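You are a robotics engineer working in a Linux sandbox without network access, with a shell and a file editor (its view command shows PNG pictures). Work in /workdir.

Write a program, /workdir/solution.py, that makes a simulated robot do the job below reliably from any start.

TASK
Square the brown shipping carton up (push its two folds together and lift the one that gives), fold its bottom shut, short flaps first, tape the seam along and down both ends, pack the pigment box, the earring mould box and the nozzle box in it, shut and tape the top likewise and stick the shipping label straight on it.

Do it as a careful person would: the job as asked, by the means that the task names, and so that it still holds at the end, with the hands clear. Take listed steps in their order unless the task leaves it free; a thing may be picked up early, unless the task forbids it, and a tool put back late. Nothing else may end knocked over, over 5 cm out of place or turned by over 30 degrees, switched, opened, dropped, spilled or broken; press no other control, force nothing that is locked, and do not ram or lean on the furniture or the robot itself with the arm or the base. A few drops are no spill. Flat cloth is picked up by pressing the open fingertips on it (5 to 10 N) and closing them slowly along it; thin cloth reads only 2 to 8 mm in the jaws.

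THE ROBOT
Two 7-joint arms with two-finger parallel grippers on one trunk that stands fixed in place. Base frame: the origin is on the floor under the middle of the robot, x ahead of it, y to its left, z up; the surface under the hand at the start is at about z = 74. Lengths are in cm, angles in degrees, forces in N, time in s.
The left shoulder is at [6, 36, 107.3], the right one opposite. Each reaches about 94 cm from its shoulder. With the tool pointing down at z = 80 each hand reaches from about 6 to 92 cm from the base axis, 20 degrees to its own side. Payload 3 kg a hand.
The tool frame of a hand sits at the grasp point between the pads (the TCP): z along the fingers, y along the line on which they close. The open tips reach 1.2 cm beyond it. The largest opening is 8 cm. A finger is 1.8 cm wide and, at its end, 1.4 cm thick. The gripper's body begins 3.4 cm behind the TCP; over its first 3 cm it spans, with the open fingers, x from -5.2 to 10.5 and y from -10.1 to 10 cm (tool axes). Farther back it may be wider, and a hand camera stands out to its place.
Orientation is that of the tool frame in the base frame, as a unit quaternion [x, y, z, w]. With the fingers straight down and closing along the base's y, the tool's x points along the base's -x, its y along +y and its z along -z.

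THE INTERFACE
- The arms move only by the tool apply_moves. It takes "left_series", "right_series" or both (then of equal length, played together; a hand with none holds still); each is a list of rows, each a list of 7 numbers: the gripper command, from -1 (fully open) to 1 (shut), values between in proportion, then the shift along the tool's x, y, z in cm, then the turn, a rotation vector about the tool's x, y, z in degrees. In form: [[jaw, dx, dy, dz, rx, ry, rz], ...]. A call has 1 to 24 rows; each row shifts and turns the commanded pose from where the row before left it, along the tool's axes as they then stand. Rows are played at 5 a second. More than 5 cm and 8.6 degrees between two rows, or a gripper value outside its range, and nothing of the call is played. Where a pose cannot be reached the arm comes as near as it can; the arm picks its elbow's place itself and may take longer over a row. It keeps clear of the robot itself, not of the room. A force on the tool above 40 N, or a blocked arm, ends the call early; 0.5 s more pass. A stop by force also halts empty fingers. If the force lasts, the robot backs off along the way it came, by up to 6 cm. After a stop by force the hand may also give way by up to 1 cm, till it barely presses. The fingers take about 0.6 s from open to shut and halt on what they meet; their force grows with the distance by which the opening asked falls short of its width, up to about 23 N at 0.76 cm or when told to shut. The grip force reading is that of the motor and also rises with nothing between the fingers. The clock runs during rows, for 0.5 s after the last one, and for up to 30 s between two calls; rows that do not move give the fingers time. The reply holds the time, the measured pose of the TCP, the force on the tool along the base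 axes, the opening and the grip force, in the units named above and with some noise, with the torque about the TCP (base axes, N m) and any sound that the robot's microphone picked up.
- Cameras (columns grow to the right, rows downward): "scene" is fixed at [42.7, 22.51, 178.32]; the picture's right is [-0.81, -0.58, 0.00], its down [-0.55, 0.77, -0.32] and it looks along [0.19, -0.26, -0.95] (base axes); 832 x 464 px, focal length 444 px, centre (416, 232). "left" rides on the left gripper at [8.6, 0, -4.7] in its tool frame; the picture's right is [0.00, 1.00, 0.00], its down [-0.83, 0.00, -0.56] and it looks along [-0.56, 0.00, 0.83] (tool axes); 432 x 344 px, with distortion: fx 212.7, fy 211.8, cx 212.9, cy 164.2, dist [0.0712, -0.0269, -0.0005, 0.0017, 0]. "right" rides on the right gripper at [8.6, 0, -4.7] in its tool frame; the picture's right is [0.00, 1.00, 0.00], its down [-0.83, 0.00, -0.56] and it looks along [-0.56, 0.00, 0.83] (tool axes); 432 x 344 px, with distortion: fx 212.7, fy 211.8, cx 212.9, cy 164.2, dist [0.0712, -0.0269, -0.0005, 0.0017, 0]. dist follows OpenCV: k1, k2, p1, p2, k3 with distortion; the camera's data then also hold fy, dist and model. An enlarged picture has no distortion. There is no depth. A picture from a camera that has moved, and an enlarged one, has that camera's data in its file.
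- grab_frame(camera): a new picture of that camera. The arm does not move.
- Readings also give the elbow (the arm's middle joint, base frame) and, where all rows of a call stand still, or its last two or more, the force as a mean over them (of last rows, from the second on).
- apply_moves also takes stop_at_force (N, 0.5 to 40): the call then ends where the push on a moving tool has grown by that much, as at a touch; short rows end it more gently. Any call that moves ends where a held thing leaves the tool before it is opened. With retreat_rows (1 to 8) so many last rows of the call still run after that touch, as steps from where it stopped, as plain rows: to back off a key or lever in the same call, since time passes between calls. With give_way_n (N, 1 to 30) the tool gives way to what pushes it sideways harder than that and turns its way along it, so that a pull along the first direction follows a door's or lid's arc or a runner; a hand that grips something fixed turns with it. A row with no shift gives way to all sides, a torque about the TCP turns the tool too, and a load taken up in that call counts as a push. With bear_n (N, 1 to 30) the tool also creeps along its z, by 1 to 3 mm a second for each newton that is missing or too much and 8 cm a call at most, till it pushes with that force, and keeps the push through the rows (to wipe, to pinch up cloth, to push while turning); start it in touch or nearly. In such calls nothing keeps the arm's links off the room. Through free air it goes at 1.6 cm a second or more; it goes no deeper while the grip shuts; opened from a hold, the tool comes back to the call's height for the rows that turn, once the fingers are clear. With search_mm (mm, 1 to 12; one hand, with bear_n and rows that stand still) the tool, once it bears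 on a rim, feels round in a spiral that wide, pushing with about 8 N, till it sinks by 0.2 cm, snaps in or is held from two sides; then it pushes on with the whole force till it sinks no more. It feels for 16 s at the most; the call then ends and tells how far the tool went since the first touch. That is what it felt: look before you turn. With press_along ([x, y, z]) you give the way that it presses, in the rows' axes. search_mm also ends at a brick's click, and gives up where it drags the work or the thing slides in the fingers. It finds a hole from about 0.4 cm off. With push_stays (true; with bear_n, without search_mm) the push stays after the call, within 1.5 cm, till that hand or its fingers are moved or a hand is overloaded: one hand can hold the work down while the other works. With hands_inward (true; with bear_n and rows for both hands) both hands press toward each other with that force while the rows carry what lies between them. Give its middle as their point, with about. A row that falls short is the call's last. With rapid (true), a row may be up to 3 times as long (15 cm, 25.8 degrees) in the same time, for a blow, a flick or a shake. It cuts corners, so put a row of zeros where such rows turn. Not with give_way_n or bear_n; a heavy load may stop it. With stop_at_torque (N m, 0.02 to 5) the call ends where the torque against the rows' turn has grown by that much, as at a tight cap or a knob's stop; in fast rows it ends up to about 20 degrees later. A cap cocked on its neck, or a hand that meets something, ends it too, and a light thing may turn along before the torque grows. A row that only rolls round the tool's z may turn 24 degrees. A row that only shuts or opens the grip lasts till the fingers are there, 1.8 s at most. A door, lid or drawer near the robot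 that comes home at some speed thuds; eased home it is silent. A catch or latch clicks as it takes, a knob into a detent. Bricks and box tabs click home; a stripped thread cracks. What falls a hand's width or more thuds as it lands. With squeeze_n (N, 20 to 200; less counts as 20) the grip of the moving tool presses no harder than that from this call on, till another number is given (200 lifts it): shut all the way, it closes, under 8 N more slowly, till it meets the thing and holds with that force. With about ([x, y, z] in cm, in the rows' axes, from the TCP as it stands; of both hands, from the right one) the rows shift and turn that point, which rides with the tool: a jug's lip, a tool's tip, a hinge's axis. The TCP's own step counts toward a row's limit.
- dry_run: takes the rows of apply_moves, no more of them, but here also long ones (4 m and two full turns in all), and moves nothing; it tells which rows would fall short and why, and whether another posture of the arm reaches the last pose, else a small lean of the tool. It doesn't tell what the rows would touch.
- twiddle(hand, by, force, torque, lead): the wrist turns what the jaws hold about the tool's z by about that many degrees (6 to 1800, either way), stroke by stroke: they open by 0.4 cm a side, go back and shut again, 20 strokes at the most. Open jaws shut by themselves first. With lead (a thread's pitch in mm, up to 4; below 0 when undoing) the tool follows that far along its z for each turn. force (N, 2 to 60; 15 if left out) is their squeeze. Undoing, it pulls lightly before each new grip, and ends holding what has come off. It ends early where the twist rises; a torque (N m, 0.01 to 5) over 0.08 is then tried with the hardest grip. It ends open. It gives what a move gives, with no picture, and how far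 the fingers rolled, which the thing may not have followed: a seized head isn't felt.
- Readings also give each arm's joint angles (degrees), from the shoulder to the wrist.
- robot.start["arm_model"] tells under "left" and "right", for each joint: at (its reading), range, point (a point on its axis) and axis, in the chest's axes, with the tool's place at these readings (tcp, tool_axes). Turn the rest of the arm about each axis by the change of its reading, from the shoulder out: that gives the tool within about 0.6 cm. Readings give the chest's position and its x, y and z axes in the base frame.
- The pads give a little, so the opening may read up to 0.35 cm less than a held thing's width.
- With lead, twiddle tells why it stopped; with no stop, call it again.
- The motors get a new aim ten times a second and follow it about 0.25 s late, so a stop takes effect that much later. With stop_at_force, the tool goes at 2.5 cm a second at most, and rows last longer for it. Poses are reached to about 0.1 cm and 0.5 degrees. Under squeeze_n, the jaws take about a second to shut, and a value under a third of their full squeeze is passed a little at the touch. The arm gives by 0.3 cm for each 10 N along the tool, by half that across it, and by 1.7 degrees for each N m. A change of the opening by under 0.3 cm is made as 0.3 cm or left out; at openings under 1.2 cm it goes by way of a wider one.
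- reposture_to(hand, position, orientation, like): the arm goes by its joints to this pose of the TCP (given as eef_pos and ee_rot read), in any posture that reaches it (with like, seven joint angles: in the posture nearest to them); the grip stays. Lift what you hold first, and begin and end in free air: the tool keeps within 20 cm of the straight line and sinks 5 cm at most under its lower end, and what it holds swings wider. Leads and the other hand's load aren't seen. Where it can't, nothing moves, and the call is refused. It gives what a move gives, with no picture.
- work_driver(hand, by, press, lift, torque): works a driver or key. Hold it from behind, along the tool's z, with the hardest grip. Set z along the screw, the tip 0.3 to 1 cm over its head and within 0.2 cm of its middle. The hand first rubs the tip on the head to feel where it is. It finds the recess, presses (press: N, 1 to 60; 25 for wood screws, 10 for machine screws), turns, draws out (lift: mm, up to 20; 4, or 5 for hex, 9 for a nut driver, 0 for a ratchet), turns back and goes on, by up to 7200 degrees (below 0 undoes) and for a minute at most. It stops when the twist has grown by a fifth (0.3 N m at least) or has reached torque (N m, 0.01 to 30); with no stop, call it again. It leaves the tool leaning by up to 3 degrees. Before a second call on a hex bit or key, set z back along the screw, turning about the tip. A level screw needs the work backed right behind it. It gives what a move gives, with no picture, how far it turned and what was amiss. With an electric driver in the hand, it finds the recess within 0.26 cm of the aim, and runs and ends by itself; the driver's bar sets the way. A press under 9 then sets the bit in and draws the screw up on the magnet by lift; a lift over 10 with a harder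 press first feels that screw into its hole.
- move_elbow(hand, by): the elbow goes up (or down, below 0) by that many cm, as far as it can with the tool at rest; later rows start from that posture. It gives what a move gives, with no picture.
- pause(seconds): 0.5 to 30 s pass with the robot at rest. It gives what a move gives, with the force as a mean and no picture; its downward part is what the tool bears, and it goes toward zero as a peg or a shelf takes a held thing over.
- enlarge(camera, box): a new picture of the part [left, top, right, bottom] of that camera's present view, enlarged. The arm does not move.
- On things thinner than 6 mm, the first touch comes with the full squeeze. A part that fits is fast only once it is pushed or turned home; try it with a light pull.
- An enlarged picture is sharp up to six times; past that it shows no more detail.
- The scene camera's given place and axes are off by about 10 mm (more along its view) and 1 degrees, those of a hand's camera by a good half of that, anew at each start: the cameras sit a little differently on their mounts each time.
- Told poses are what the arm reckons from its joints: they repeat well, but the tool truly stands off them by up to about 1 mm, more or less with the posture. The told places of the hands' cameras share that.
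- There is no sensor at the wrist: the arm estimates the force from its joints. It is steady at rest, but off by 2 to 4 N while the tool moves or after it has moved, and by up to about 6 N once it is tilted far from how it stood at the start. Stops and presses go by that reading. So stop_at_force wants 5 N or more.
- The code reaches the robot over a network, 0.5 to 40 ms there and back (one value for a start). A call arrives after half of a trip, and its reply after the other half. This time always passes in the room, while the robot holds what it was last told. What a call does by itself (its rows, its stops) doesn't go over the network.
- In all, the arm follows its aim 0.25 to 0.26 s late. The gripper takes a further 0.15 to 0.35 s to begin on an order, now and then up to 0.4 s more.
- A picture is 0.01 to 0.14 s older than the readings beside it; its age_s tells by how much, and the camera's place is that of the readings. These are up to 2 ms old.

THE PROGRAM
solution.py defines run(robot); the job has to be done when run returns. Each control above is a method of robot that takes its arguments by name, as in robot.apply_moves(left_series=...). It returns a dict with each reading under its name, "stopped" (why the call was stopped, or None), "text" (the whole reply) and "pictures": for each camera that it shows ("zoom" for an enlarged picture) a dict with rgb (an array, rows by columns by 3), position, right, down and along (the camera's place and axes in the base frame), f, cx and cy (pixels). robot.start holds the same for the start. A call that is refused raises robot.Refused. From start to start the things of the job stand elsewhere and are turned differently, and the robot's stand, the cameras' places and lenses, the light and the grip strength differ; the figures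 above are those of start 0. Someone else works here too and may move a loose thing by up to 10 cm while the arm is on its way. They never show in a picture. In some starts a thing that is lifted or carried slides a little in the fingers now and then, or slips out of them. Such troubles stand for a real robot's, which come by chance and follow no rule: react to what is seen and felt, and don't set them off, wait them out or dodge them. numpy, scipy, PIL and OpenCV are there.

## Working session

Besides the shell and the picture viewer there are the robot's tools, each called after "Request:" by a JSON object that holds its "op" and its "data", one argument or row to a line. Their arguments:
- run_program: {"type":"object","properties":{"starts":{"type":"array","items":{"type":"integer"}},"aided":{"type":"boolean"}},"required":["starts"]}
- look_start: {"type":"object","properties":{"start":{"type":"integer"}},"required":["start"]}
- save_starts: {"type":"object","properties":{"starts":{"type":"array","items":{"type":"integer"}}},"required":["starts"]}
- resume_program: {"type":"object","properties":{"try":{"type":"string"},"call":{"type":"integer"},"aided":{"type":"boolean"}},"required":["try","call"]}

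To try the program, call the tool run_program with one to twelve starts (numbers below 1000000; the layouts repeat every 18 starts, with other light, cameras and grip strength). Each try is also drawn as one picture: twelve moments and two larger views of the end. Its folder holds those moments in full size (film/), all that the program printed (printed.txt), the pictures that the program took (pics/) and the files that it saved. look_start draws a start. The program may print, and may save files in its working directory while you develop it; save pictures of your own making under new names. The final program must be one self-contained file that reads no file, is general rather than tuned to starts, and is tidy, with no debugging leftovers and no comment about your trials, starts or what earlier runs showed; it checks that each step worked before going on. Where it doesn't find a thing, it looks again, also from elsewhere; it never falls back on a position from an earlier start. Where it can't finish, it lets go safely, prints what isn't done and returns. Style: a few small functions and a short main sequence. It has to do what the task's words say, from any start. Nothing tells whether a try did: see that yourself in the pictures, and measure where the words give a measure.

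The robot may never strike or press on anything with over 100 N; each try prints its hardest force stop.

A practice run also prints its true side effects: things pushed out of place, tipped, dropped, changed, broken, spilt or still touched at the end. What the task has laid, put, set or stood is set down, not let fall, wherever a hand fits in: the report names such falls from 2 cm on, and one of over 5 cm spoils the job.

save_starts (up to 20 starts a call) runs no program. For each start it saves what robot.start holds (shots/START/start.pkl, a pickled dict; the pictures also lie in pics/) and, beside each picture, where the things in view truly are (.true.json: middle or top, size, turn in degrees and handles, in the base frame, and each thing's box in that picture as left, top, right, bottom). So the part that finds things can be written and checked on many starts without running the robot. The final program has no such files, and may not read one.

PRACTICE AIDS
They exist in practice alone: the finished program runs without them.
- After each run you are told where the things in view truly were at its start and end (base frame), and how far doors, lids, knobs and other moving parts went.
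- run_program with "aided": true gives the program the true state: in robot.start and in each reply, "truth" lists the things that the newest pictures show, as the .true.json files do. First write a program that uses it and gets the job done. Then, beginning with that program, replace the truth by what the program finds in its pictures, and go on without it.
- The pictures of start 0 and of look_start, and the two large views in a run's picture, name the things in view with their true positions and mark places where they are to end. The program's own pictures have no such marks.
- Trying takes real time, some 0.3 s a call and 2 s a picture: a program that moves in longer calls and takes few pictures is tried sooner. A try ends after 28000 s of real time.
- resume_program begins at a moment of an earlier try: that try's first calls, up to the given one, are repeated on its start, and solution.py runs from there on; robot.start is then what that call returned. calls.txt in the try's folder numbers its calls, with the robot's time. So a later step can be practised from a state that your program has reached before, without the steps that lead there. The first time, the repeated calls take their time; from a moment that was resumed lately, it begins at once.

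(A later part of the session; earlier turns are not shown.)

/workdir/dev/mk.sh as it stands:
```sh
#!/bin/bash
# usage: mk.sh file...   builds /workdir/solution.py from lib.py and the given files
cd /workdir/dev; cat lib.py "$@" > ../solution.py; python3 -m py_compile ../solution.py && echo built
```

```bash
cd /workdir && ls && ls src dev && wc -l src/* && cat src/mk.sh && cat dev/from.sh && cat dev/hook.py
```

```text
__pycache__
dev
log.txt
pics
runs
shots
solution.py
src
start0
dev:
W.pkl
c1.py
e1.py
e10.py
e11.py
e12.py
e13.py
e14.py
e15.py
e16.py
e17.py
e18.py
e19.py
e2.py
e20.py
e21.py
e22.py
e23.py
e24.py
e25.py
e3.py
e4.py
e5.py
e6.py
e7.py
e8.py
e9.py
ed.py
f1.py
fake.py
from.sh
g1.py
gunlib.py
hook.py
ikstudy.py
kin.py
l1.py
lay2.py
layouts.py
lays.py
lib.py
log.txt
mk.sh
mont.py
off.py
p1.py
plan.py
st2.py
st3.py
st4.py
st5.py
steps.py
t1.py
tc.py
tc2.py
tc3.py
tc4.py
tf.py
tg.py
tg2.py
tk.py
tl.py
tl2.py
tl3.py
tl4.py
tl5.py
tl6.py
tl7.py
tp.py
tq.py
tv.py
tv2.py
tv3.py
tv4.py
tw.py
tw2.py
tw3.py
tw4.py
v1.py
vt.py
wall.py
x1.py

src:
10_geometry.py
20_motion.py
30_vision.py
40_bench.py
50_steps.py
60_tape.py
70_pack.py
90_main.py
mk.sh
  145 src/10_geometry.py
  124 src/20_motion.py
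  263 src/30_vision.py
   93 src/40_bench.py
  241 src/50_steps.py
  137 src/60_tape.py
  165 src/70_pack.py
   50 src/90_main.py
    6 src/mk.sh
 1224 total
#!/bin/bash
# mk.sh            : final build
# mk.sh 'python'   : dev build with hooks and that line appended
cd /workdir/src; cat [0-9]*.py > ../solution.py
if [ $# -gt 0 ]; then cat ../dev/hook.py >> ../solution.py; echo "$1" >> ../solution.py; fi
python3 -m py_compile ../solution.py && wc -l ../solution.py; python3 -m pyflakes ../solution.py 2>/dev/null | grep -v "unused\|redefinition" | head
#!/bin/bash
# from.sh RUN STEP [extra python]: dev build that resumes at that step
f=$(ls -d /workdir/runs/$1*)/state$(printf %02d $2).json
/workdir/src/mk.sh "TRIES=4; DEV.update(first=$2, state=$(sed s/null/None/g $f)); $3"; echo "resume $(basename $(dirname $f)) call $(python3 -c "import json;print(json.load(open('$f'))['call'])")"


# ---- dev hooks
import pickle, os, time, traceback
np.set_printoptions(precision=2, suppress=True, linewidth=220)
DEV = dict(truth={}, n=0, calls=0, stop=None, first=0, state=None, tries=2)
_print = print
def log(*a): _print(*a, file=open('log.txt', 'a'))
def print(*a): _print(*a); log(*a)
class Spy:
    def __init__(self, r): self._r = r; DEV['calls'] = (DEV['state'] or {}).get('call', 0); self.start = r.start; self.Refused = r.Refused
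    def __getattr__(self, name):
        f = getattr(self._r, name)
        def call(**k):
            r = f(**k); DEV['calls'] += 1
            for t in r.get('truth', []): DEV['truth'][t['name'].replace('brown shipping ', '')] = t
            if name in ('apply_moves', 'reposture_to'):
                import inspect
                where = [f'{x.function}:{x.lineno}' for x in inspect.stack(0)[1:6] if x.function not in ('play', 'move', '<genexpr>', 'call', 'roll')][0]
                F = ' '.join(f"{h[0]}{np.round(r[h + '_ft_force']).astype(int)}" for h in HANDS if np.linalg.norm(r[h + '_ft_force']) > 4.5)
                odd = [l[:230] for l in r['text'].split('\n') if 'heard' in l or 'reach' in l or 'stopped' in l.lower() or 'held back' in l]
                big = max(np.linalg.norm(r[h + '_ft_force']) for h in HANDS) > 27
                if 'lay_tape' in where or 'gun' in where or 'measure' in where or 'tape_seam' in where: F = F if big else ''
                if F or odd and odd != ['heard: rip'] and odd != ['heard: rip, rip']: log('   .', DEV['calls'], where, F, *odd)
                _print(DEV['calls'], where, *[' '.join('%d' % x for x in r[h + '_joint angles']) + ' |' for h in HANDS], file=open('joints.txt', 'a'))
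                if DEV.get('grip') is not None and 'lay_tape' in where:
                    p = Rotation.from_quat(r['right_ee_rot']).as_matrix(); g = DEV['grip']; c = DEV['bench'].carton; w = np.array(r['right_eef_pos']) + p @ (g.at + g.axes @ ROLLER) - rim(c) - .18 * Z
                    log('     roller', DEV['calls'], c.axes @ w, 'F', np.round(c.axes @ r['right_ft_force'], 1))
            return r
        return call
def overlay(view, solids):
    im = np.clip(view.rgb * 150, 0, 255).astype(np.uint8); im[~view.known] //= 2
    d = [view.project(s) for s in solids]; w, n = outline(d)
    for p in w @ np.vstack(d):
        if abs(p).max() < 5000: cv2.circle(im, tuple(np.int32(np.round(p))), 0, (0, 0, 255), -1)
    if im.shape[1] > 500:
        c = np.clip(np.vstack(d).mean(0), [216, 172], [616, 292]).astype(int); im = im[c[1] - 172:c[1] + 172, c[0] - 216:c[0] + 216]
    return im[..., ::-1]
_fit = fit
def fit(views, colour, shapes, start, spread):
    v, q = _fit(views, colour, shapes, start, spread); DEV.setdefault('q', []).append(q); return v, q
def true_place(thing):
    T = DEV['truth']
    if thing.name == 'carton':
        c = T.get('carton')
        if not c: return None
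        if thing.parts is lying_carton: return np.array([*c['centre'][:2], c['yaw']])
        n = heading(c['yaw'] + 90); p = np.array(c['centre'])
        return min((np.array([*(p + sg * 7.18 * n)[:2], c['yaw']]) for sg in (1, -1)), key=lambda a: np.linalg.norm(a[:2] - thing.place[:2]))
    t = T.get({'tape gun': 'red tape gun', 'label': 'shipping label'}.get(thing.name, thing.name))
    return t and np.array([*t['centre'][:2], t['yaw']])
_locate = locate
def locate(thing, views, **k):
    DEV['q'] = []; ok = _locate(thing, views, **k); DEV['n'] += 1; t = true_place(thing)
    e = '' if t is None else np.r_[thing.place[:2] - t[:2], (thing.place[2] - t[2] + 45) % 90 - 45]
    ang = ' '.join(f"{''.join(w[0] for w in n.split()[1:]).upper()}={x['now']:.0f}" for n, x in sorted(DEV['truth'].items()) if 'now' in x and n.startswith('carton') and abs(x['now']) > 3 and abs(x['now'] - 90) > 2.5) if thing.name == 'carton' else ''
    log('  L%d' % DEV['n'], thing.name[:7], 'q%.2f' % max(DEV['q']), np.round(thing.place).astype(int), 'err', e, ang)
    cv2.imwrite('L%03d.jpg' % DEV['n'], np.hstack([overlay(v, thing.solids()) for v in views]))
    return ok
_measure_grip = measure_grip
def measure_grip(bench):
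    views = []; old = bench.view
    bench.view = lambda *a: views.append(old(*a)) or views[-1]
    try: g = _measure_grip(bench)
    finally: del bench.view
    p = bench.arms.pose('right'); DEV['n'] += 1
    cv2.imwrite('L%03d.jpg' % DEV['n'], np.hstack([overlay(v, [p.at + (g.at + x @ g.axes.T) @ p.axes.T for x in [gun_handle(-4.05)]]) for v in views]))
    t = DEV['truth'].get('red tape gun'); tr = ''
    if t and 'handles' in t:
        cen = p.axes.T @ (np.array(t['centre']) - p.at); d = cen - p.axes.T @ (np.array(t['handles'][0]) - p.at); a = unit(d * [1, 0, 1]); tr = cen + 14.15 * a - 5.05 * Y
    log('  L%d grip q%.2f roller' % (DEV['n'], DEV['q'][-1]), g.at + g.axes @ ROLLER, 'true', tr); DEV['grip'] = g
    return g
_seen = seen_inside
def seen_inside(bench, box, camera):
    ns = np.nansum; got = []
    np.nansum = lambda a: got.append(ns(a)) or got[-1]
    try: r = _seen(bench, box, camera)
    finally: np.nansum = ns
    log('  inside', box.name[:7], camera, '%.1f' % got[-1]); return r
def dump(bench):
    return dict(label=bench.label_grip, whites={k: v.tolist() for k, v in bench.whites.items()}, errors={k: np.round(v, 3).tolist() for k, v in bench.errors.items()}, first=np.round(bench.first_middle, 2).tolist(), model=bench.carton.parts.__name__, home=None if bench.gun_home is None else bench.gun_home.tolist(),
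                places={t.name: np.round(t.place, 2).tolist() for t in (bench.carton, bench.gun, bench.feeder, *bench.boxes)})
def load(bench, st):
    bench.errors = {k: np.array(v) for k, v in st['errors'].items()}; bench.first_middle = np.array(st['first']); bench.carton.parts = globals()[st['model']]
    bench.label_grip = st.get('label'); bench.waiting_gap['left'] = 0 if bench.label_grip else 8; bench.whites = {k: np.array(v) for k, v in st.get('whites', {}).items()}
    bench.gun_home = None if st.get('home') is None else np.array(st['home'])
    bench.boxes = [b for b in bench.boxes if b.name in st['places']]
    for t in (bench.carton, bench.gun, bench.feeder, *bench.boxes): t.place = np.array(st['places'][t.name])
def run(robot):
    import json
    bench = Bench(Spy(robot))
    DEV['bench'] = bench
    if DEV['state']: load(bench, DEV['state'])
    for i, (title, step, *args) in list(enumerate(STEPS))[DEV['first']:DEV['stop']]:
        log('==', i, title, 'call', DEV['calls'], 't %.0f' % bench.arms.readings['time_s'])
        if i: json.dump(dict(dump(bench), call=DEV['calls']), open('state%02d.json' % i, 'w'))
        if not attempt(bench, title, step, *args): print('FAILED', title); break
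    else:
        json.dump(dict(dump(bench), call=DEV['calls']), open('state%02d.json' % (i + 1), 'w')); print('FINISHED', DEV['calls'])
    if DEV['stop'] is None: let_go(bench)
```

```bash
cd /workdir && cat src/10_geometry* src/20_motion*
```

```text
"""Squares up, folds, tapes, packs and labels a shipping carton with two arms.

Lengths are in cm and angles in degrees. The scene camera tells roughly where things are; the
hand cameras, calibrated on the flat carton, measure them by fitting models to their outlines.
"""
import contextlib
import itertools
import re
from collections import namedtuple

import cv2
import numpy as np
from scipy.spatial import cKDTree
from scipy.spatial.transform import Rotation

X, Y, Z = np.eye(3)
TABLE = 74.0
HANDS = ('left', 'right')
CAMERAS = (*HANDS, 'scene')
SIDE = {'left': 1, 'right': -1}
SHOULDER = {'left': np.array([6, 36, 107.3]), 'right': np.array([6, -36, 107.3])}
CAMERA = np.array([8.6, 0, -4.7])       # in the tool frame, as are the next two
TIP = np.array([0, 0, 1.2])
TIP_EDGE = np.array([-0.9, 0, 1.2])
SAFE = TABLE + 33                       # hands travel at this height
TRUNK = 27                              # what is seen nearer than this x belongs to the robot
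TRIES = 6

LONG, SHORT, FLAP, CARD = 20.0, 14.0, 7.1, 0.36
HALF_WALL = 5.05                        # of a long wall; the short ones are one card lower at each end
FLAT = 2                                # the skew of the flat carton
FLAPS = {'skew': 3, 'right': 4, 'far': 5, 'left': 6, 'near': 7}     # where these angles stand in the carton's place
UPRIGHT = [0, 0, 0, 130, 0, 50, -45]    # joints, elbow up and tool down
CLAMPING = {'left': [30, 40, 0, 110, 120, 60], 'right': [0, 45, 0, 100, 70, 95]}    # joints, hands facing each other
TIPPING = (245, 335)                    # the hands' roll before and after they tip the carton up
HANDLE = np.array([-4.2, -1.77, 2.9])   # where the tape gun is gripped, in its own frame
ROLLER = np.array([14.15, -5.05, 2.9])
DEEPEST = 7.0                           # a hand's TCP gets no nearer than this to the table inside the carton
LABEL = (9.5, 6)
BOXES = {'pigment box': ('yellow', (9, 4.5, 3.5)), 'earring mould box': ('teal', (8.5, 4.8, 3)),
         'nozzle box': ('red', (7, 4, 2.8))}

Pose = namedtuple('Pose', 'at axes gap')


class Trouble(Exception):
    """A step did not go as planned."""


def require(condition, complaint):
    if not condition:
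        raise Trouble(complaint)


# ---------------------------------------------------------------------------------- geometry

def sin(angle):
    return np.sin(np.radians(angle))


def cos(angle):
    return np.cos(np.radians(angle))


def unit(vector):
    return vector / max(np.linalg.norm(vector), 1e-9)


def heading(angle):
    return np.array([cos(angle), sin(angle), 0])


def bearing(vector):
    return np.degrees(np.arctan2(vector[1], vector[0]))


def turned(vector):
    """The rotation matrix of a rotation vector."""
    return Rotation.from_rotvec(vector, degrees=True).as_matrix()


def turn_of(matrix):
    return Rotation.from_matrix(matrix).as_rotvec(degrees=True)


def frame(z, x):
    z = unit(z)
    x = unit(x - z * (x @ z))
    return np.column_stack([x, np.cross(z, x), z])


def leaning(side, angle=0):
    """Tool axes pointing down, with the camera on the given side and the wrist leaning that way."""
    return frame(-cos(angle) * Z - sin(angle) * side, side)


def touching(point, axes, gap, tip=TIP):
    return Pose(point - axes @ tip, axes, gap)


def shifted(pose, by):
    return pose._replace(at=pose.at + by)


def block(low, high, origin=np.zeros(3), axes=np.eye(3)):
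    return origin + np.array(list(itertools.product(*zip(low, high)))) @ np.array(axes)


def disc(x, y, radius, low, high):
    return np.array([[x, y, z] + radius * heading(a) for z in (low, high) for a in range(0, 360, 15)])


def arm_spheres(hand, pose):
    """Centres and radii of spheres round the hand and forearm, and the wrist's distance from the shoulder."""
    parts = [(0, side * (pose.gap / 2 + 0.7), z, 1.0) for side in (1, -1) for z in (0.3, -1, -2.3)]
    parts += [(0, y, z, 2.5) for y in (-7.8, -4, 0, 4, 7.8) for z in (-5.8, -8.5)]
    parts += [(9, 0, -6.9, 2.5), (5, 0, -9, 2), (-4, 0, -6.4, 2.2)] + [(0, 0, z, 5.2) for z in (-14, -19, -24)]
    parts = np.array(parts)
    wrist = pose.at - 20.7 * pose.axes[:, 2]
    wrist = wrist + 8.8 * frame(pose.axes[:, 2], SHOULDER[hand] - wrist)[:, 0]
    stretch = np.linalg.norm(SHOULDER[hand] - wrist)
    up, _, back = frame(SHOULDER[hand] - wrist, Z).T
    bend = np.arccos(min(1, (stretch ** 2 + 39.3 ** 2 - 32.7 ** 2) / (2 * 39.3 * stretch)))
    forearm = wrist + np.outer([0, 7, 14, 21, 28], np.cos(bend) * back + np.sin(bend) * up)
    return np.vstack([pose.at + parts[:, :3] @ pose.axes.T, forearm]), np.r_[parts[:, 3], [6] * 5], stretch


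def point_cloud(solids):
    return cKDTree(np.vstack([np.linspace(a, b, 13) for solid in solids
                              for a, b in itertools.combinations(solid[::max(1, len(solid) // 16)], 2)]))


def margin(cloud, **poses):
    """The least room that these poses (hand=list) leave to the cloud and to the limit of the arm's reach."""
    least = np.inf
    for hand in poses:
        for pose in poses[hand]:
            centres, radii, stretch = arm_spheres(hand, pose)
            least = min(least, 71.2 - stretch, np.min(cloud.query(centres)[0] - radii))
    return least


def choose(options, room, enough=1.0):
    """The first option that has enough room, or else the roomiest."""
    return max(options, key=lambda option: min(room(option), enough))

# ------------------------------------------------------------------------------------ motion

def blend(hand, first, last):
    """Tool axes as a function of the part of the way, never twisting through the wrist's dead zone."""
    if max(first[2, 2], last[2, 2]) > -0.6:
        return lambda part: first @ turned(part * turn_of(first.T @ last))

    def attitude(axes):
        lean = unit(np.cross(-Z, axes[:, 2])) * np.degrees(np.arccos(min(1, -axes[2, 2])))
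        least = -95 if hand == 'left' else 72
        return lean + Z * ((bearing(turned(-lean) @ axes[:, 0]) - least) % 360 + least)

    def axes_at(part, start=attitude(first), end=attitude(last)):
        now = start + part * (end - start)
        return turned(now * [1, 1, 0]) @ leaning(heading(now[2]))
    return axes_at


class Arms:
    """Moves the hands through poses in the base frame and keeps the latest readings."""

    def __init__(self, robot):
        self.robot, self.readings, self.sounds = robot, robot.start, []
        self.aim = {hand: self.pose(hand) for hand in HANDS}

    def pose(self, hand):
        axes = Rotation.from_quat(self.readings[hand + '_ee_rot']).as_matrix()
        return Pose(np.array(self.readings[hand + '_eef_pos']), axes, self.readings[hand + '_finger_gap'])

    def force(self, hand):
        return np.array(self.readings[hand + '_ft_force'])

    def settle(self, *hands):
        """Take the measured pose as the one from which the next rows count."""
        for hand in hands:
            self.aim[hand] = self.pose(hand)._replace(gap=self.aim[hand].gap)

    def note(self, reply):
        self.readings = reply
        for line in re.findall('heard: (.*)', reply['text']):
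            self.sounds += re.findall(r'\w+', line)

    def wait(self, seconds):
        self.note(self.robot.pause(seconds=seconds))

    def move(self, step=4.0, hold=0, left=None, right=None, **options):
        """Lead the hands in step through their poses; tells whether a touch (stop_at_force) ended it."""
        ways = {hand: [self.aim[hand]] + ([way] if isinstance(way, Pose) else list(way))
                for hand, way in zip(HANDS, (left, right)) if way is not None}
        paths = {hand: [] for hand in ways}
        for i in range(1, max(map(len, ways.values()))):
            legs = {hand: (way[min(i - 1, len(way) - 1)], way[min(i, len(way) - 1)]) for hand, way in ways.items()}
            axes = {hand: blend(hand, a.axes, b.axes) for hand, (a, b) in legs.items()}
            swing = max(np.linalg.norm(turn_of(at(part).T @ at(part + 0.1)))
                        for at in axes.values() for part in (0, 0.45, 0.9)) * 10
            length = max(np.linalg.norm(b.at - a.at) for a, b in legs.values())
            count = max(1, int(np.ceil(max(length / step, swing / 7.5) - 1e-6)))
            for hand, (a, b) in legs.items():
                paths[hand] += [Pose(a.at + part * (b.at - a.at), axes[hand](part), b.gap)
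                                for part in np.arange(1, count + 1) / count]
        paths = {hand: path + path[-1:] * hold for hand, path in paths.items()}
        return any(self.play({hand: path[i:i + 24] for hand, path in paths.items()}, options)
                   for i in range(0, max(map(len, paths.values())), 24))

    def play(self, paths, options):
        series = {}
        for hand, path in paths.items():
            series[hand + '_series'] = [
                [float(np.clip(1 - b.gap / 4, -1, 1)), *map(float, a.axes.T @ (b.at - a.at)),
                 *map(float, turn_of(a.axes.T @ b.axes))] for a, b in zip([self.aim[hand]] + path, path)]
        self.note(self.robot.apply_moves(**series, **options))
        self.aim.update({hand: path[-1] for hand, path in paths.items()})
        stopped = self.readings['stopped']
        short = [hand for hand in paths if hand + ' hand out of reach' in self.readings['text']]
        misses = [np.linalg.norm(self.pose(hand).at - self.aim[hand].at) for hand in short]
        self.settle(*(paths if stopped else short))
        require(max(misses, default=0) < 1, 'a hand could not get where it had to')
        require(not stopped or 'stop_at_force' in options, f'a move was stopped: {stopped}')
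        return bool(stopped)

    def grip(self, hand, gap, **options):
        self.move(**{hand: self.aim[hand]._replace(gap=gap)}, hold=4, **options)
        return self.pose(hand).gap

    def rise(self, *hands):
        low = {hand: shifted(self.aim[hand], Z * (SAFE - self.aim[hand].at[2]))
               for hand in hands if self.aim[hand].at[2] < SAFE - 3}
        if low:
            self.move(**low)

    def travel(self, **goals):
        """Go up, across and down to these poses."""
        self.rise(*goals)
        self.move(hold=1, **{hand: [shifted(pose, Z * max(0, SAFE - pose.at[2])), pose] for hand, pose in goals.items()})
        self.settle(*goals)

    def reposture(self, hand, pose, like):
        """Go by the joints to a pose in free air, in the posture nearest to these angles."""
        require(self.pose(hand).at[2] > SAFE - 10, f'the {hand} hand does not come free')
        self.note(self.robot.reposture_to(hand=hand, position=pose.at.tolist(), like=like,
                                          orientation=Rotation.from_matrix(pose.axes).as_quat().tolist()))
        self.settle(hand)

    def retire(self, **goals):
        """Travel to poses in free air and take the usual posture there, with the elbow up."""
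        for _ in range(8):
            with contextlib.suppress(Trouble):
                self.travel(**goals)
            if all(self.pose(hand).at[2] > SAFE - 10 for hand in goals):
                break
        for hand, pose in goals.items():
            self.reposture(hand, pose, UPRIGHT)


def both(pairs):
    """A list of (left, right) poses as the arguments of Arms.move."""
    return dict(zip(HANDS, map(list, zip(*pairs))))


def viewpoint(target, side, distance, slope):
    """The pose from which a hand's camera looks down at the target from that side."""
    return touching(target + distance * (cos(slope) * side + sin(slope) * Z), leaning(side, 56 - slope), 8, CAMERA)
```

```bash
cd /workdir && cat src/30_vision*
```

```text
# ------------------------------------------------------------------------------------ vision

HUES = {'card': (32, 11, 0.24), 'yellow': (48, 11, 0.4), 'teal': (185, 28, 0.3),   # hue, its range, least saturation
        'red': (4, 14, 0.42)}


def grey_of(pixels, guess):
    """The colour of the lighter grey things, such as the table; without a guess, most pixels must be grey."""
    guess = np.median(pixels, 0) if guess is None else guess
    for _ in range(2):
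        grey = pixels[(pixels / guess).min(1) > 0.85 * (pixels / guess).max(1)]
        guess = np.percentile(grey, 75, axis=0) if len(grey) > 500 else guess
    return guess


class View:
    """A picture without distortion or colour cast, its camera, and the part that the robot hides."""

    def __init__(self, picture, error, white, spheres):
        self.raw = np.array(picture['position']), np.column_stack([picture[key] for key in ('right', 'down', 'along')])
        self.focal = np.array([picture['f'], picture.get('fy', picture['f'])])
        self.middle = np.array([picture['cx'], picture['cy']])
        self.error, self.tints = error, {}
        lens = np.array([[self.focal[0], 0, self.middle[0]], [0, self.focal[1], self.middle[1]], [0, 0, 1]])
        image = np.dstack([picture['rgb'] / 255, np.ones(picture['rgb'].shape[:2])]).astype(np.float32)
        image = cv2.undistort(image, lens, np.array(picture.get('dist', np.zeros(5)), float))
        rgb, self.known = image[..., :3], image[..., 3] > 0.99
        rows, columns = np.indices(self.known.shape)
        rays = np.dstack([(columns - self.middle[0]) / self.focal[0], (rows - self.middle[1]) / self.focal[1], rows * 0 + 1])
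        rays /= np.linalg.norm(rays, axis=2, keepdims=True)
        for centre, radius in zip(self.local(spheres[0]), spheres[1] + 0.4):
            if np.linalg.norm(centre) > radius + 3:
                self.known &= rays @ centre < np.sqrt(centre @ centre - radius ** 2)
        self.white = grey_of(rgb[self.known & (rgb.min(2) > 0.25) & (rgb.max(2) < 0.98)], white)
        self.rgb = (rgb / self.white).astype(np.float32)

    def eye(self, error=None):
        """The camera's place and axes, given the error of its mount (a shift and a turn)."""
        error = self.error if error is None else error
        return self.raw[0] + self.raw[1] @ error[:3], self.raw[1] @ turned(error[3:])

    def local(self, points, error=None):
        place, axes = self.eye(error)
        return (points - place) @ axes

    def project(self, points, error=None):
        local = self.local(points, error)
        return local[..., :2] / np.maximum(local[..., 2:], 1) * self.focal + self.middle

    def hide(self, solids, above):
        """Leave out what the parts of these solids over that height cover."""
        covered = np.zeros(self.known.shape, np.uint8)
        for solid in solids:
            if solid[:, 2].max() > above:
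                cv2.fillConvexPoly(covered, cv2.convexHull(np.int32(self.project(np.maximum(solid, [-np.inf, -np.inf, above])))), 1)
        self.known &= cv2.dilate(covered, np.ones((5, 5))) == 0

    def sample(self, colour, pixels):
        """How far each of these pixels has the colour (0 to 1), or NaN where that can't be seen."""
        if colour not in self.tints:
            hue, saturation, value = np.moveaxis(cv2.cvtColor(self.rgb, cv2.COLOR_RGB2HSV), 2, 0)
            if colour in HUES:
                middle, span, least = HUES[colour]
                tint = np.clip((saturation * value / (value + 0.05) - least) / 0.16 + 0.5, 0, 1)
                tint *= np.clip((span - abs((hue - middle + 180) % 360 - 180)) / 5, 0, 1)
            elif colour == 'white':
                tint = np.clip((value - 0.5) / 0.4, 0, 1) * (saturation < 0.25)
            else:
                tint = -1.3 * np.log(np.clip(value, 0.22, 1))
            self.tints[colour] = np.where(self.known, tint, np.nan).astype(np.float32)
        return cv2.remap(self.tints[colour], pixels.astype(np.float32), None, cv2.INTER_LINEAR,
                         borderMode=cv2.BORDER_CONSTANT, borderValue=np.nan)


class Thing:
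    """A model made of convex parts. Its place is x, y and yaw, followed by the angles of its joints."""

    def __init__(self, name, colour, parts, place=(58, 0, 0), other_ways=()):
        self.name, self.colour, self.parts, self.place = name, colour, parts, np.array(place, float)
        self.other_ways = [parts, *other_ways] if other_ways else []

    @property
    def at(self):
        return np.array([*self.place[:2], TABLE])

    @property
    def axes(self):
        return turned(self.place[2] * Z).T

    def solids(self, place=None):
        x, y, yaw, *joints = self.place if place is None else place
        axes = turned(yaw * Z).T
        return [part @ axes + [x, y, TABLE] for part in self.parts(*joints)]


def outline(shapes):
    """Points on the outline of a union of convex shapes, as weights of their corners, and the normals there."""
    corners, hulls, weights, normals, first = np.vstack(shapes), [], [], [], 0
    for shape in shapes:
        hull = first + cv2.convexHull(shape.astype(np.float32), returnPoints=False)[:, 0]
        first += len(shape)
        sides = corners[np.roll(hull, -1)] - corners[hull]
        outward = np.array([unit(side[::-1] * [1, -1]) for side in sides])
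        hulls.append((outward, np.sum(outward * corners[hull], 1)))
        for a, b, side, normal in zip(hull, np.roll(hull, -1), sides, outward):
            count = min(int(np.linalg.norm(side) / 4 + 0.5), 60)
            parts = np.zeros((count, len(corners)))
            parts[:, b] = (np.arange(count) + 0.5) / max(count, 1)
            parts[:, a] = 1 - parts[:, b]
            weights.append(parts)
            normals.append(np.tile(normal, (count, 1)))
    weights, normals = np.vstack(weights), np.vstack(normals)
    beyond = [weights @ corners + away * normals for away in (0.5, 3)]
    free = np.all([np.max(points @ outward.T - limits, 1) > 0 for outward, limits in hulls for points in beyond], 0)
    return weights[free], normals[free]


def edge_offsets(view, colour, points, normals, reach):
    """How far along each normal the colour ends (NaN where it doesn't), and which points can be seen at all."""
    steps = np.arange(-reach - 2, reach + 3)
    profile = view.sample(colour, points[:, None] + steps[:, None] * normals[:, None])
    drop = np.nan_to_num(profile[:, :-4] + profile[:, 1:-3] - profile[:, 3:-1] - profile[:, 4:]) / 2
    best = np.argmax(np.where(drop > 0.5, drop - 0.4 * abs(steps[2:-2]) / reach, -1), 1)
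    around = np.take_along_axis(profile, best[:, None] + np.arange(5), 1)
    level = (around - around[:, 4:]) / np.maximum(around[:, :1] - around[:, 4:], 0.3)
    offsets = steps[best] + np.clip(level, 0, 1).sum(1) - 0.5
    found = np.take_along_axis(drop, best[:, None], 1)[:, 0] > 0.5
    return np.where(found, offsets, np.nan), np.isfinite(profile[:, reach:reach + 5]).all(1)


def fit(views, colour, shapes, start, spread):
    """Adjust parameters until shapes(parameters, view) has the outline seen; gives them and the part that fits."""
    values, spread = np.array(start, float), np.array(spread, float)
    for reach in (18, 14, 10, 7, 4, 3, 3):
        slopes, misses = [np.zeros((0, len(values)))], [np.zeros(0)]
        for view in views:
            drawn = shapes(values, view)
            corners, (weights, normals) = np.vstack(drawn), outline(drawn)
            if len(weights):
                offsets, visible = edge_offsets(view, colour, weights @ corners, normals, reach)
                moves = [np.vstack(shapes(values + nudge, view)) - corners for nudge in np.diag(spread / 100)]
                slopes.append(100 * np.transpose([np.sum(weights @ move * normals, 1) for move in moves])[visible])
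                misses.append(offsets[visible])
        slopes, misses = np.vstack(slopes), np.concatenate(misses)
        quality = np.sum(abs(misses) < 1.5) / max(len(misses), 25)
        slopes, misses = slopes[np.isfinite(misses)], misses[np.isfinite(misses)]
        change = np.zeros(len(values))
        for scale in np.geomspace(reach, max(0.8, reach / 5), 6):
            weighted = slopes.T / (1 + ((misses - slopes @ change) / scale) ** 2) ** 2
            change = np.linalg.solve(weighted @ slopes + 4 * np.eye(len(values)),
                                     weighted @ misses - 4 * (values - start) / spread)
        values = values + change * spread
    return values, quality


def search(thing, views, guess, within, turns):
    """The place near the guess where the thing's outline best frames its colour."""
    cell, level = 0.5, np.mean(np.vstack(thing.solids())[:, 2])
    half = int((within + 30) / cell)
    steps = cell * np.stack(np.meshgrid(*[np.arange(-half, half + 1)] * 2), -1)
    plane = np.dstack([steps + guess[:2], np.full(steps.shape[:2], level)])
    seen = [np.nan_to_num(view.sample(thing.colour, view.project(plane)), nan=0.2) for view in views]
    pictured = np.any([np.all(abs(view.project(plane) - view.middle) < view.middle - 20, 2) for view in views], 0)
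    allowed = pictured & (np.linalg.norm(steps, axis=2) <= within) & (plane[..., 0] > TRUNK)
    best, best_score = guess, 0
    for turn in turns:
        place, scores = guess + turn * np.eye(len(guess))[2], 0
        for view, image in zip(views, seen):
            eye, inside = view.eye()[0], np.zeros((141, 141), np.uint8)
            for solid in thing.solids(place):
                shadow = eye + (solid - eye) * (eye[2] - level) / np.maximum(eye[2] - solid[:, 2:], 1)
                cv2.fillConvexPoly(inside, cv2.convexHull(np.int32((shadow[:, :2] - guess[:2]) / cell + 70.5)), 1)
            ring = cv2.dilate(inside, np.ones((9, 9))) - inside
            scores += cv2.filter2D(image, -1, inside / inside.sum() - ring / max(ring.sum(), 1)) / len(views)
        scores *= allowed
        if scores.max() > best_score:
            best, best_score = place, scores.max()
            best[:2] += steps[np.unravel_index(scores.argmax(), scores.shape)]
    return best


def best_fit(thing, views, expected=None, within=13, turns=range(-42, 43, 7)):
    """The thing's place, near where it was or is expected, and the part of its outline that fits there."""
    def shapes(place, view):
        return [view.project(solid) for solid in thing.solids(place)]
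    starts = [thing.place] if expected is None else [expected, thing.place]
    starts += [search(thing, views, search(thing, views, start, within, turns), 4, (-4, 0, 4)) for start in starts]
    spread = [3, 3, 10] + [15] * (len(thing.place) - 3)
    return max((fit(views, thing.colour, shapes, start, spread) for start in starts), key=lambda pair: pair[1])


def locate(thing, views, **limits):
    """Measure the thing anew, which may have come to lie another way; tells whether it was found."""
    fits = {thing.parts: best_fit(thing, views, **limits)}
    if fits[thing.parts][1] < 0.7:
        fits.update({parts: best_fit(Thing('', thing.colour, parts, thing.place), views, **limits) for parts in thing.other_ways})
    parts = max(fits, key=lambda parts: fits[parts][1] + 0.1 * (parts is thing.parts))
    if fits[parts][1] > 0.5:
        thing.parts, thing.place = parts, fits[parts][0]
    return fits[parts][1] > 0.5


def mount_errors(carton, views):
    """The error of each camera's mount, from views (camera: list) of the flat carton."""
    first = {view: 3 + 6 * number for number, camera in enumerate(views) for view in views[camera]}

    def shapes(values, view):
        return [view.project(solid, values[first[view]:][:6]) for solid in carton.solids([*values[:3], *carton.place[3:]])]
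    values, quality = fit(first, 'card', shapes, np.r_[carton.place[:3], np.zeros(18)], [3, 3, 5] + [1] * 12 + [2] * 6)
    require(quality > 0.85, 'the views of the flat carton disagree')
    carton.place[:3] = values[:3]
    return dict(zip(views, values[3:].reshape(3, 6)))


# -------------------------------------------------------------------------------- the things

def tube(skew, flaps, other_end):
    """The carton's panels about its middle. Flaps (right, far, left, near) stand at 0 and are shut at 90."""
    ends = np.array([[-1, -1], [1, -1], [1, 1], [-1, 1]]) @ np.array([LONG / 2 * X, SHORT / 2 * heading(skew)])
    panels = []
    for start, end, flap, half in zip(ends, np.roll(ends, -1, 0), flaps, [HALF_WALL, HALF_WALL - CARD] * 2):
        width, along = np.linalg.norm(end - start), unit(end - start)
        out = np.cross(along, Z)
        panels.append(block((0, 0, -half), (width, CARD, half), start, (along, out, Z)))
        for up, angle in ((Z, flap), (-Z, other_end)):
            axes = along, cos(angle) * up - sin(angle) * out, sin(angle) * up + cos(angle) * out
            panels.append(block((0.3, 0, -CARD / 2), (width - 0.3, FLAP, CARD / 2), start + CARD / 2 * out + half * up, axes))
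    return panels


def lying_carton(skew):
    """About the middle of the wall that it lies on, with x toward the fold that lifts."""
    middle = [SHORT / 2 * cos(skew), 0, CARD + SHORT / 2 * sin(skew)]
    return [panel @ np.array([X, Z, -Y]) + middle for panel in tube(skew, [0] * 4, 0)]


def carton_on_flaps(skew, *flaps):
    return [panel + (HALF_WALL + 7.05) * Z for panel in tube(skew, flaps, 0)]


def carton_on_bottom(skew, *flaps):
    return [panel + (HALF_WALL + CARD / 2) * Z for panel in tube(skew, flaps, 90)]


def gun_handle(front):
    section = [(y * wide, z * high) for wide, high in ((1.05, 1.05), (0.65, 1.45)) for y in (1, -1) for z in (1, -1)]
    return np.array([[x, HANDLE[1] + y, HANDLE[2] + z] for x in (-15.15, front) for y, z in section])


def tape_gun():
    """The red handle and hub of the gun, lying on its side with its nose along x."""
    return [gun_handle(-2.2), disc(3.7, 0.88, 3.65, 5.3, 5.5)]


def feeder_top():
    """What shows of the feeder's dark top round the label, which overhangs it toward -x."""
    return [block((x, left, 7.3), (5.25, right, 7.5)) for x, left, right in ((-4.8, 5.9, 3), (-4.8, -3, -5.9), (0.7, 5.9, -5.9))]


def cuboid(length, width, top, bottom=0):
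    return lambda: [block((-length / 2, -width / 2, bottom), (length / 2, width / 2, top))]
```

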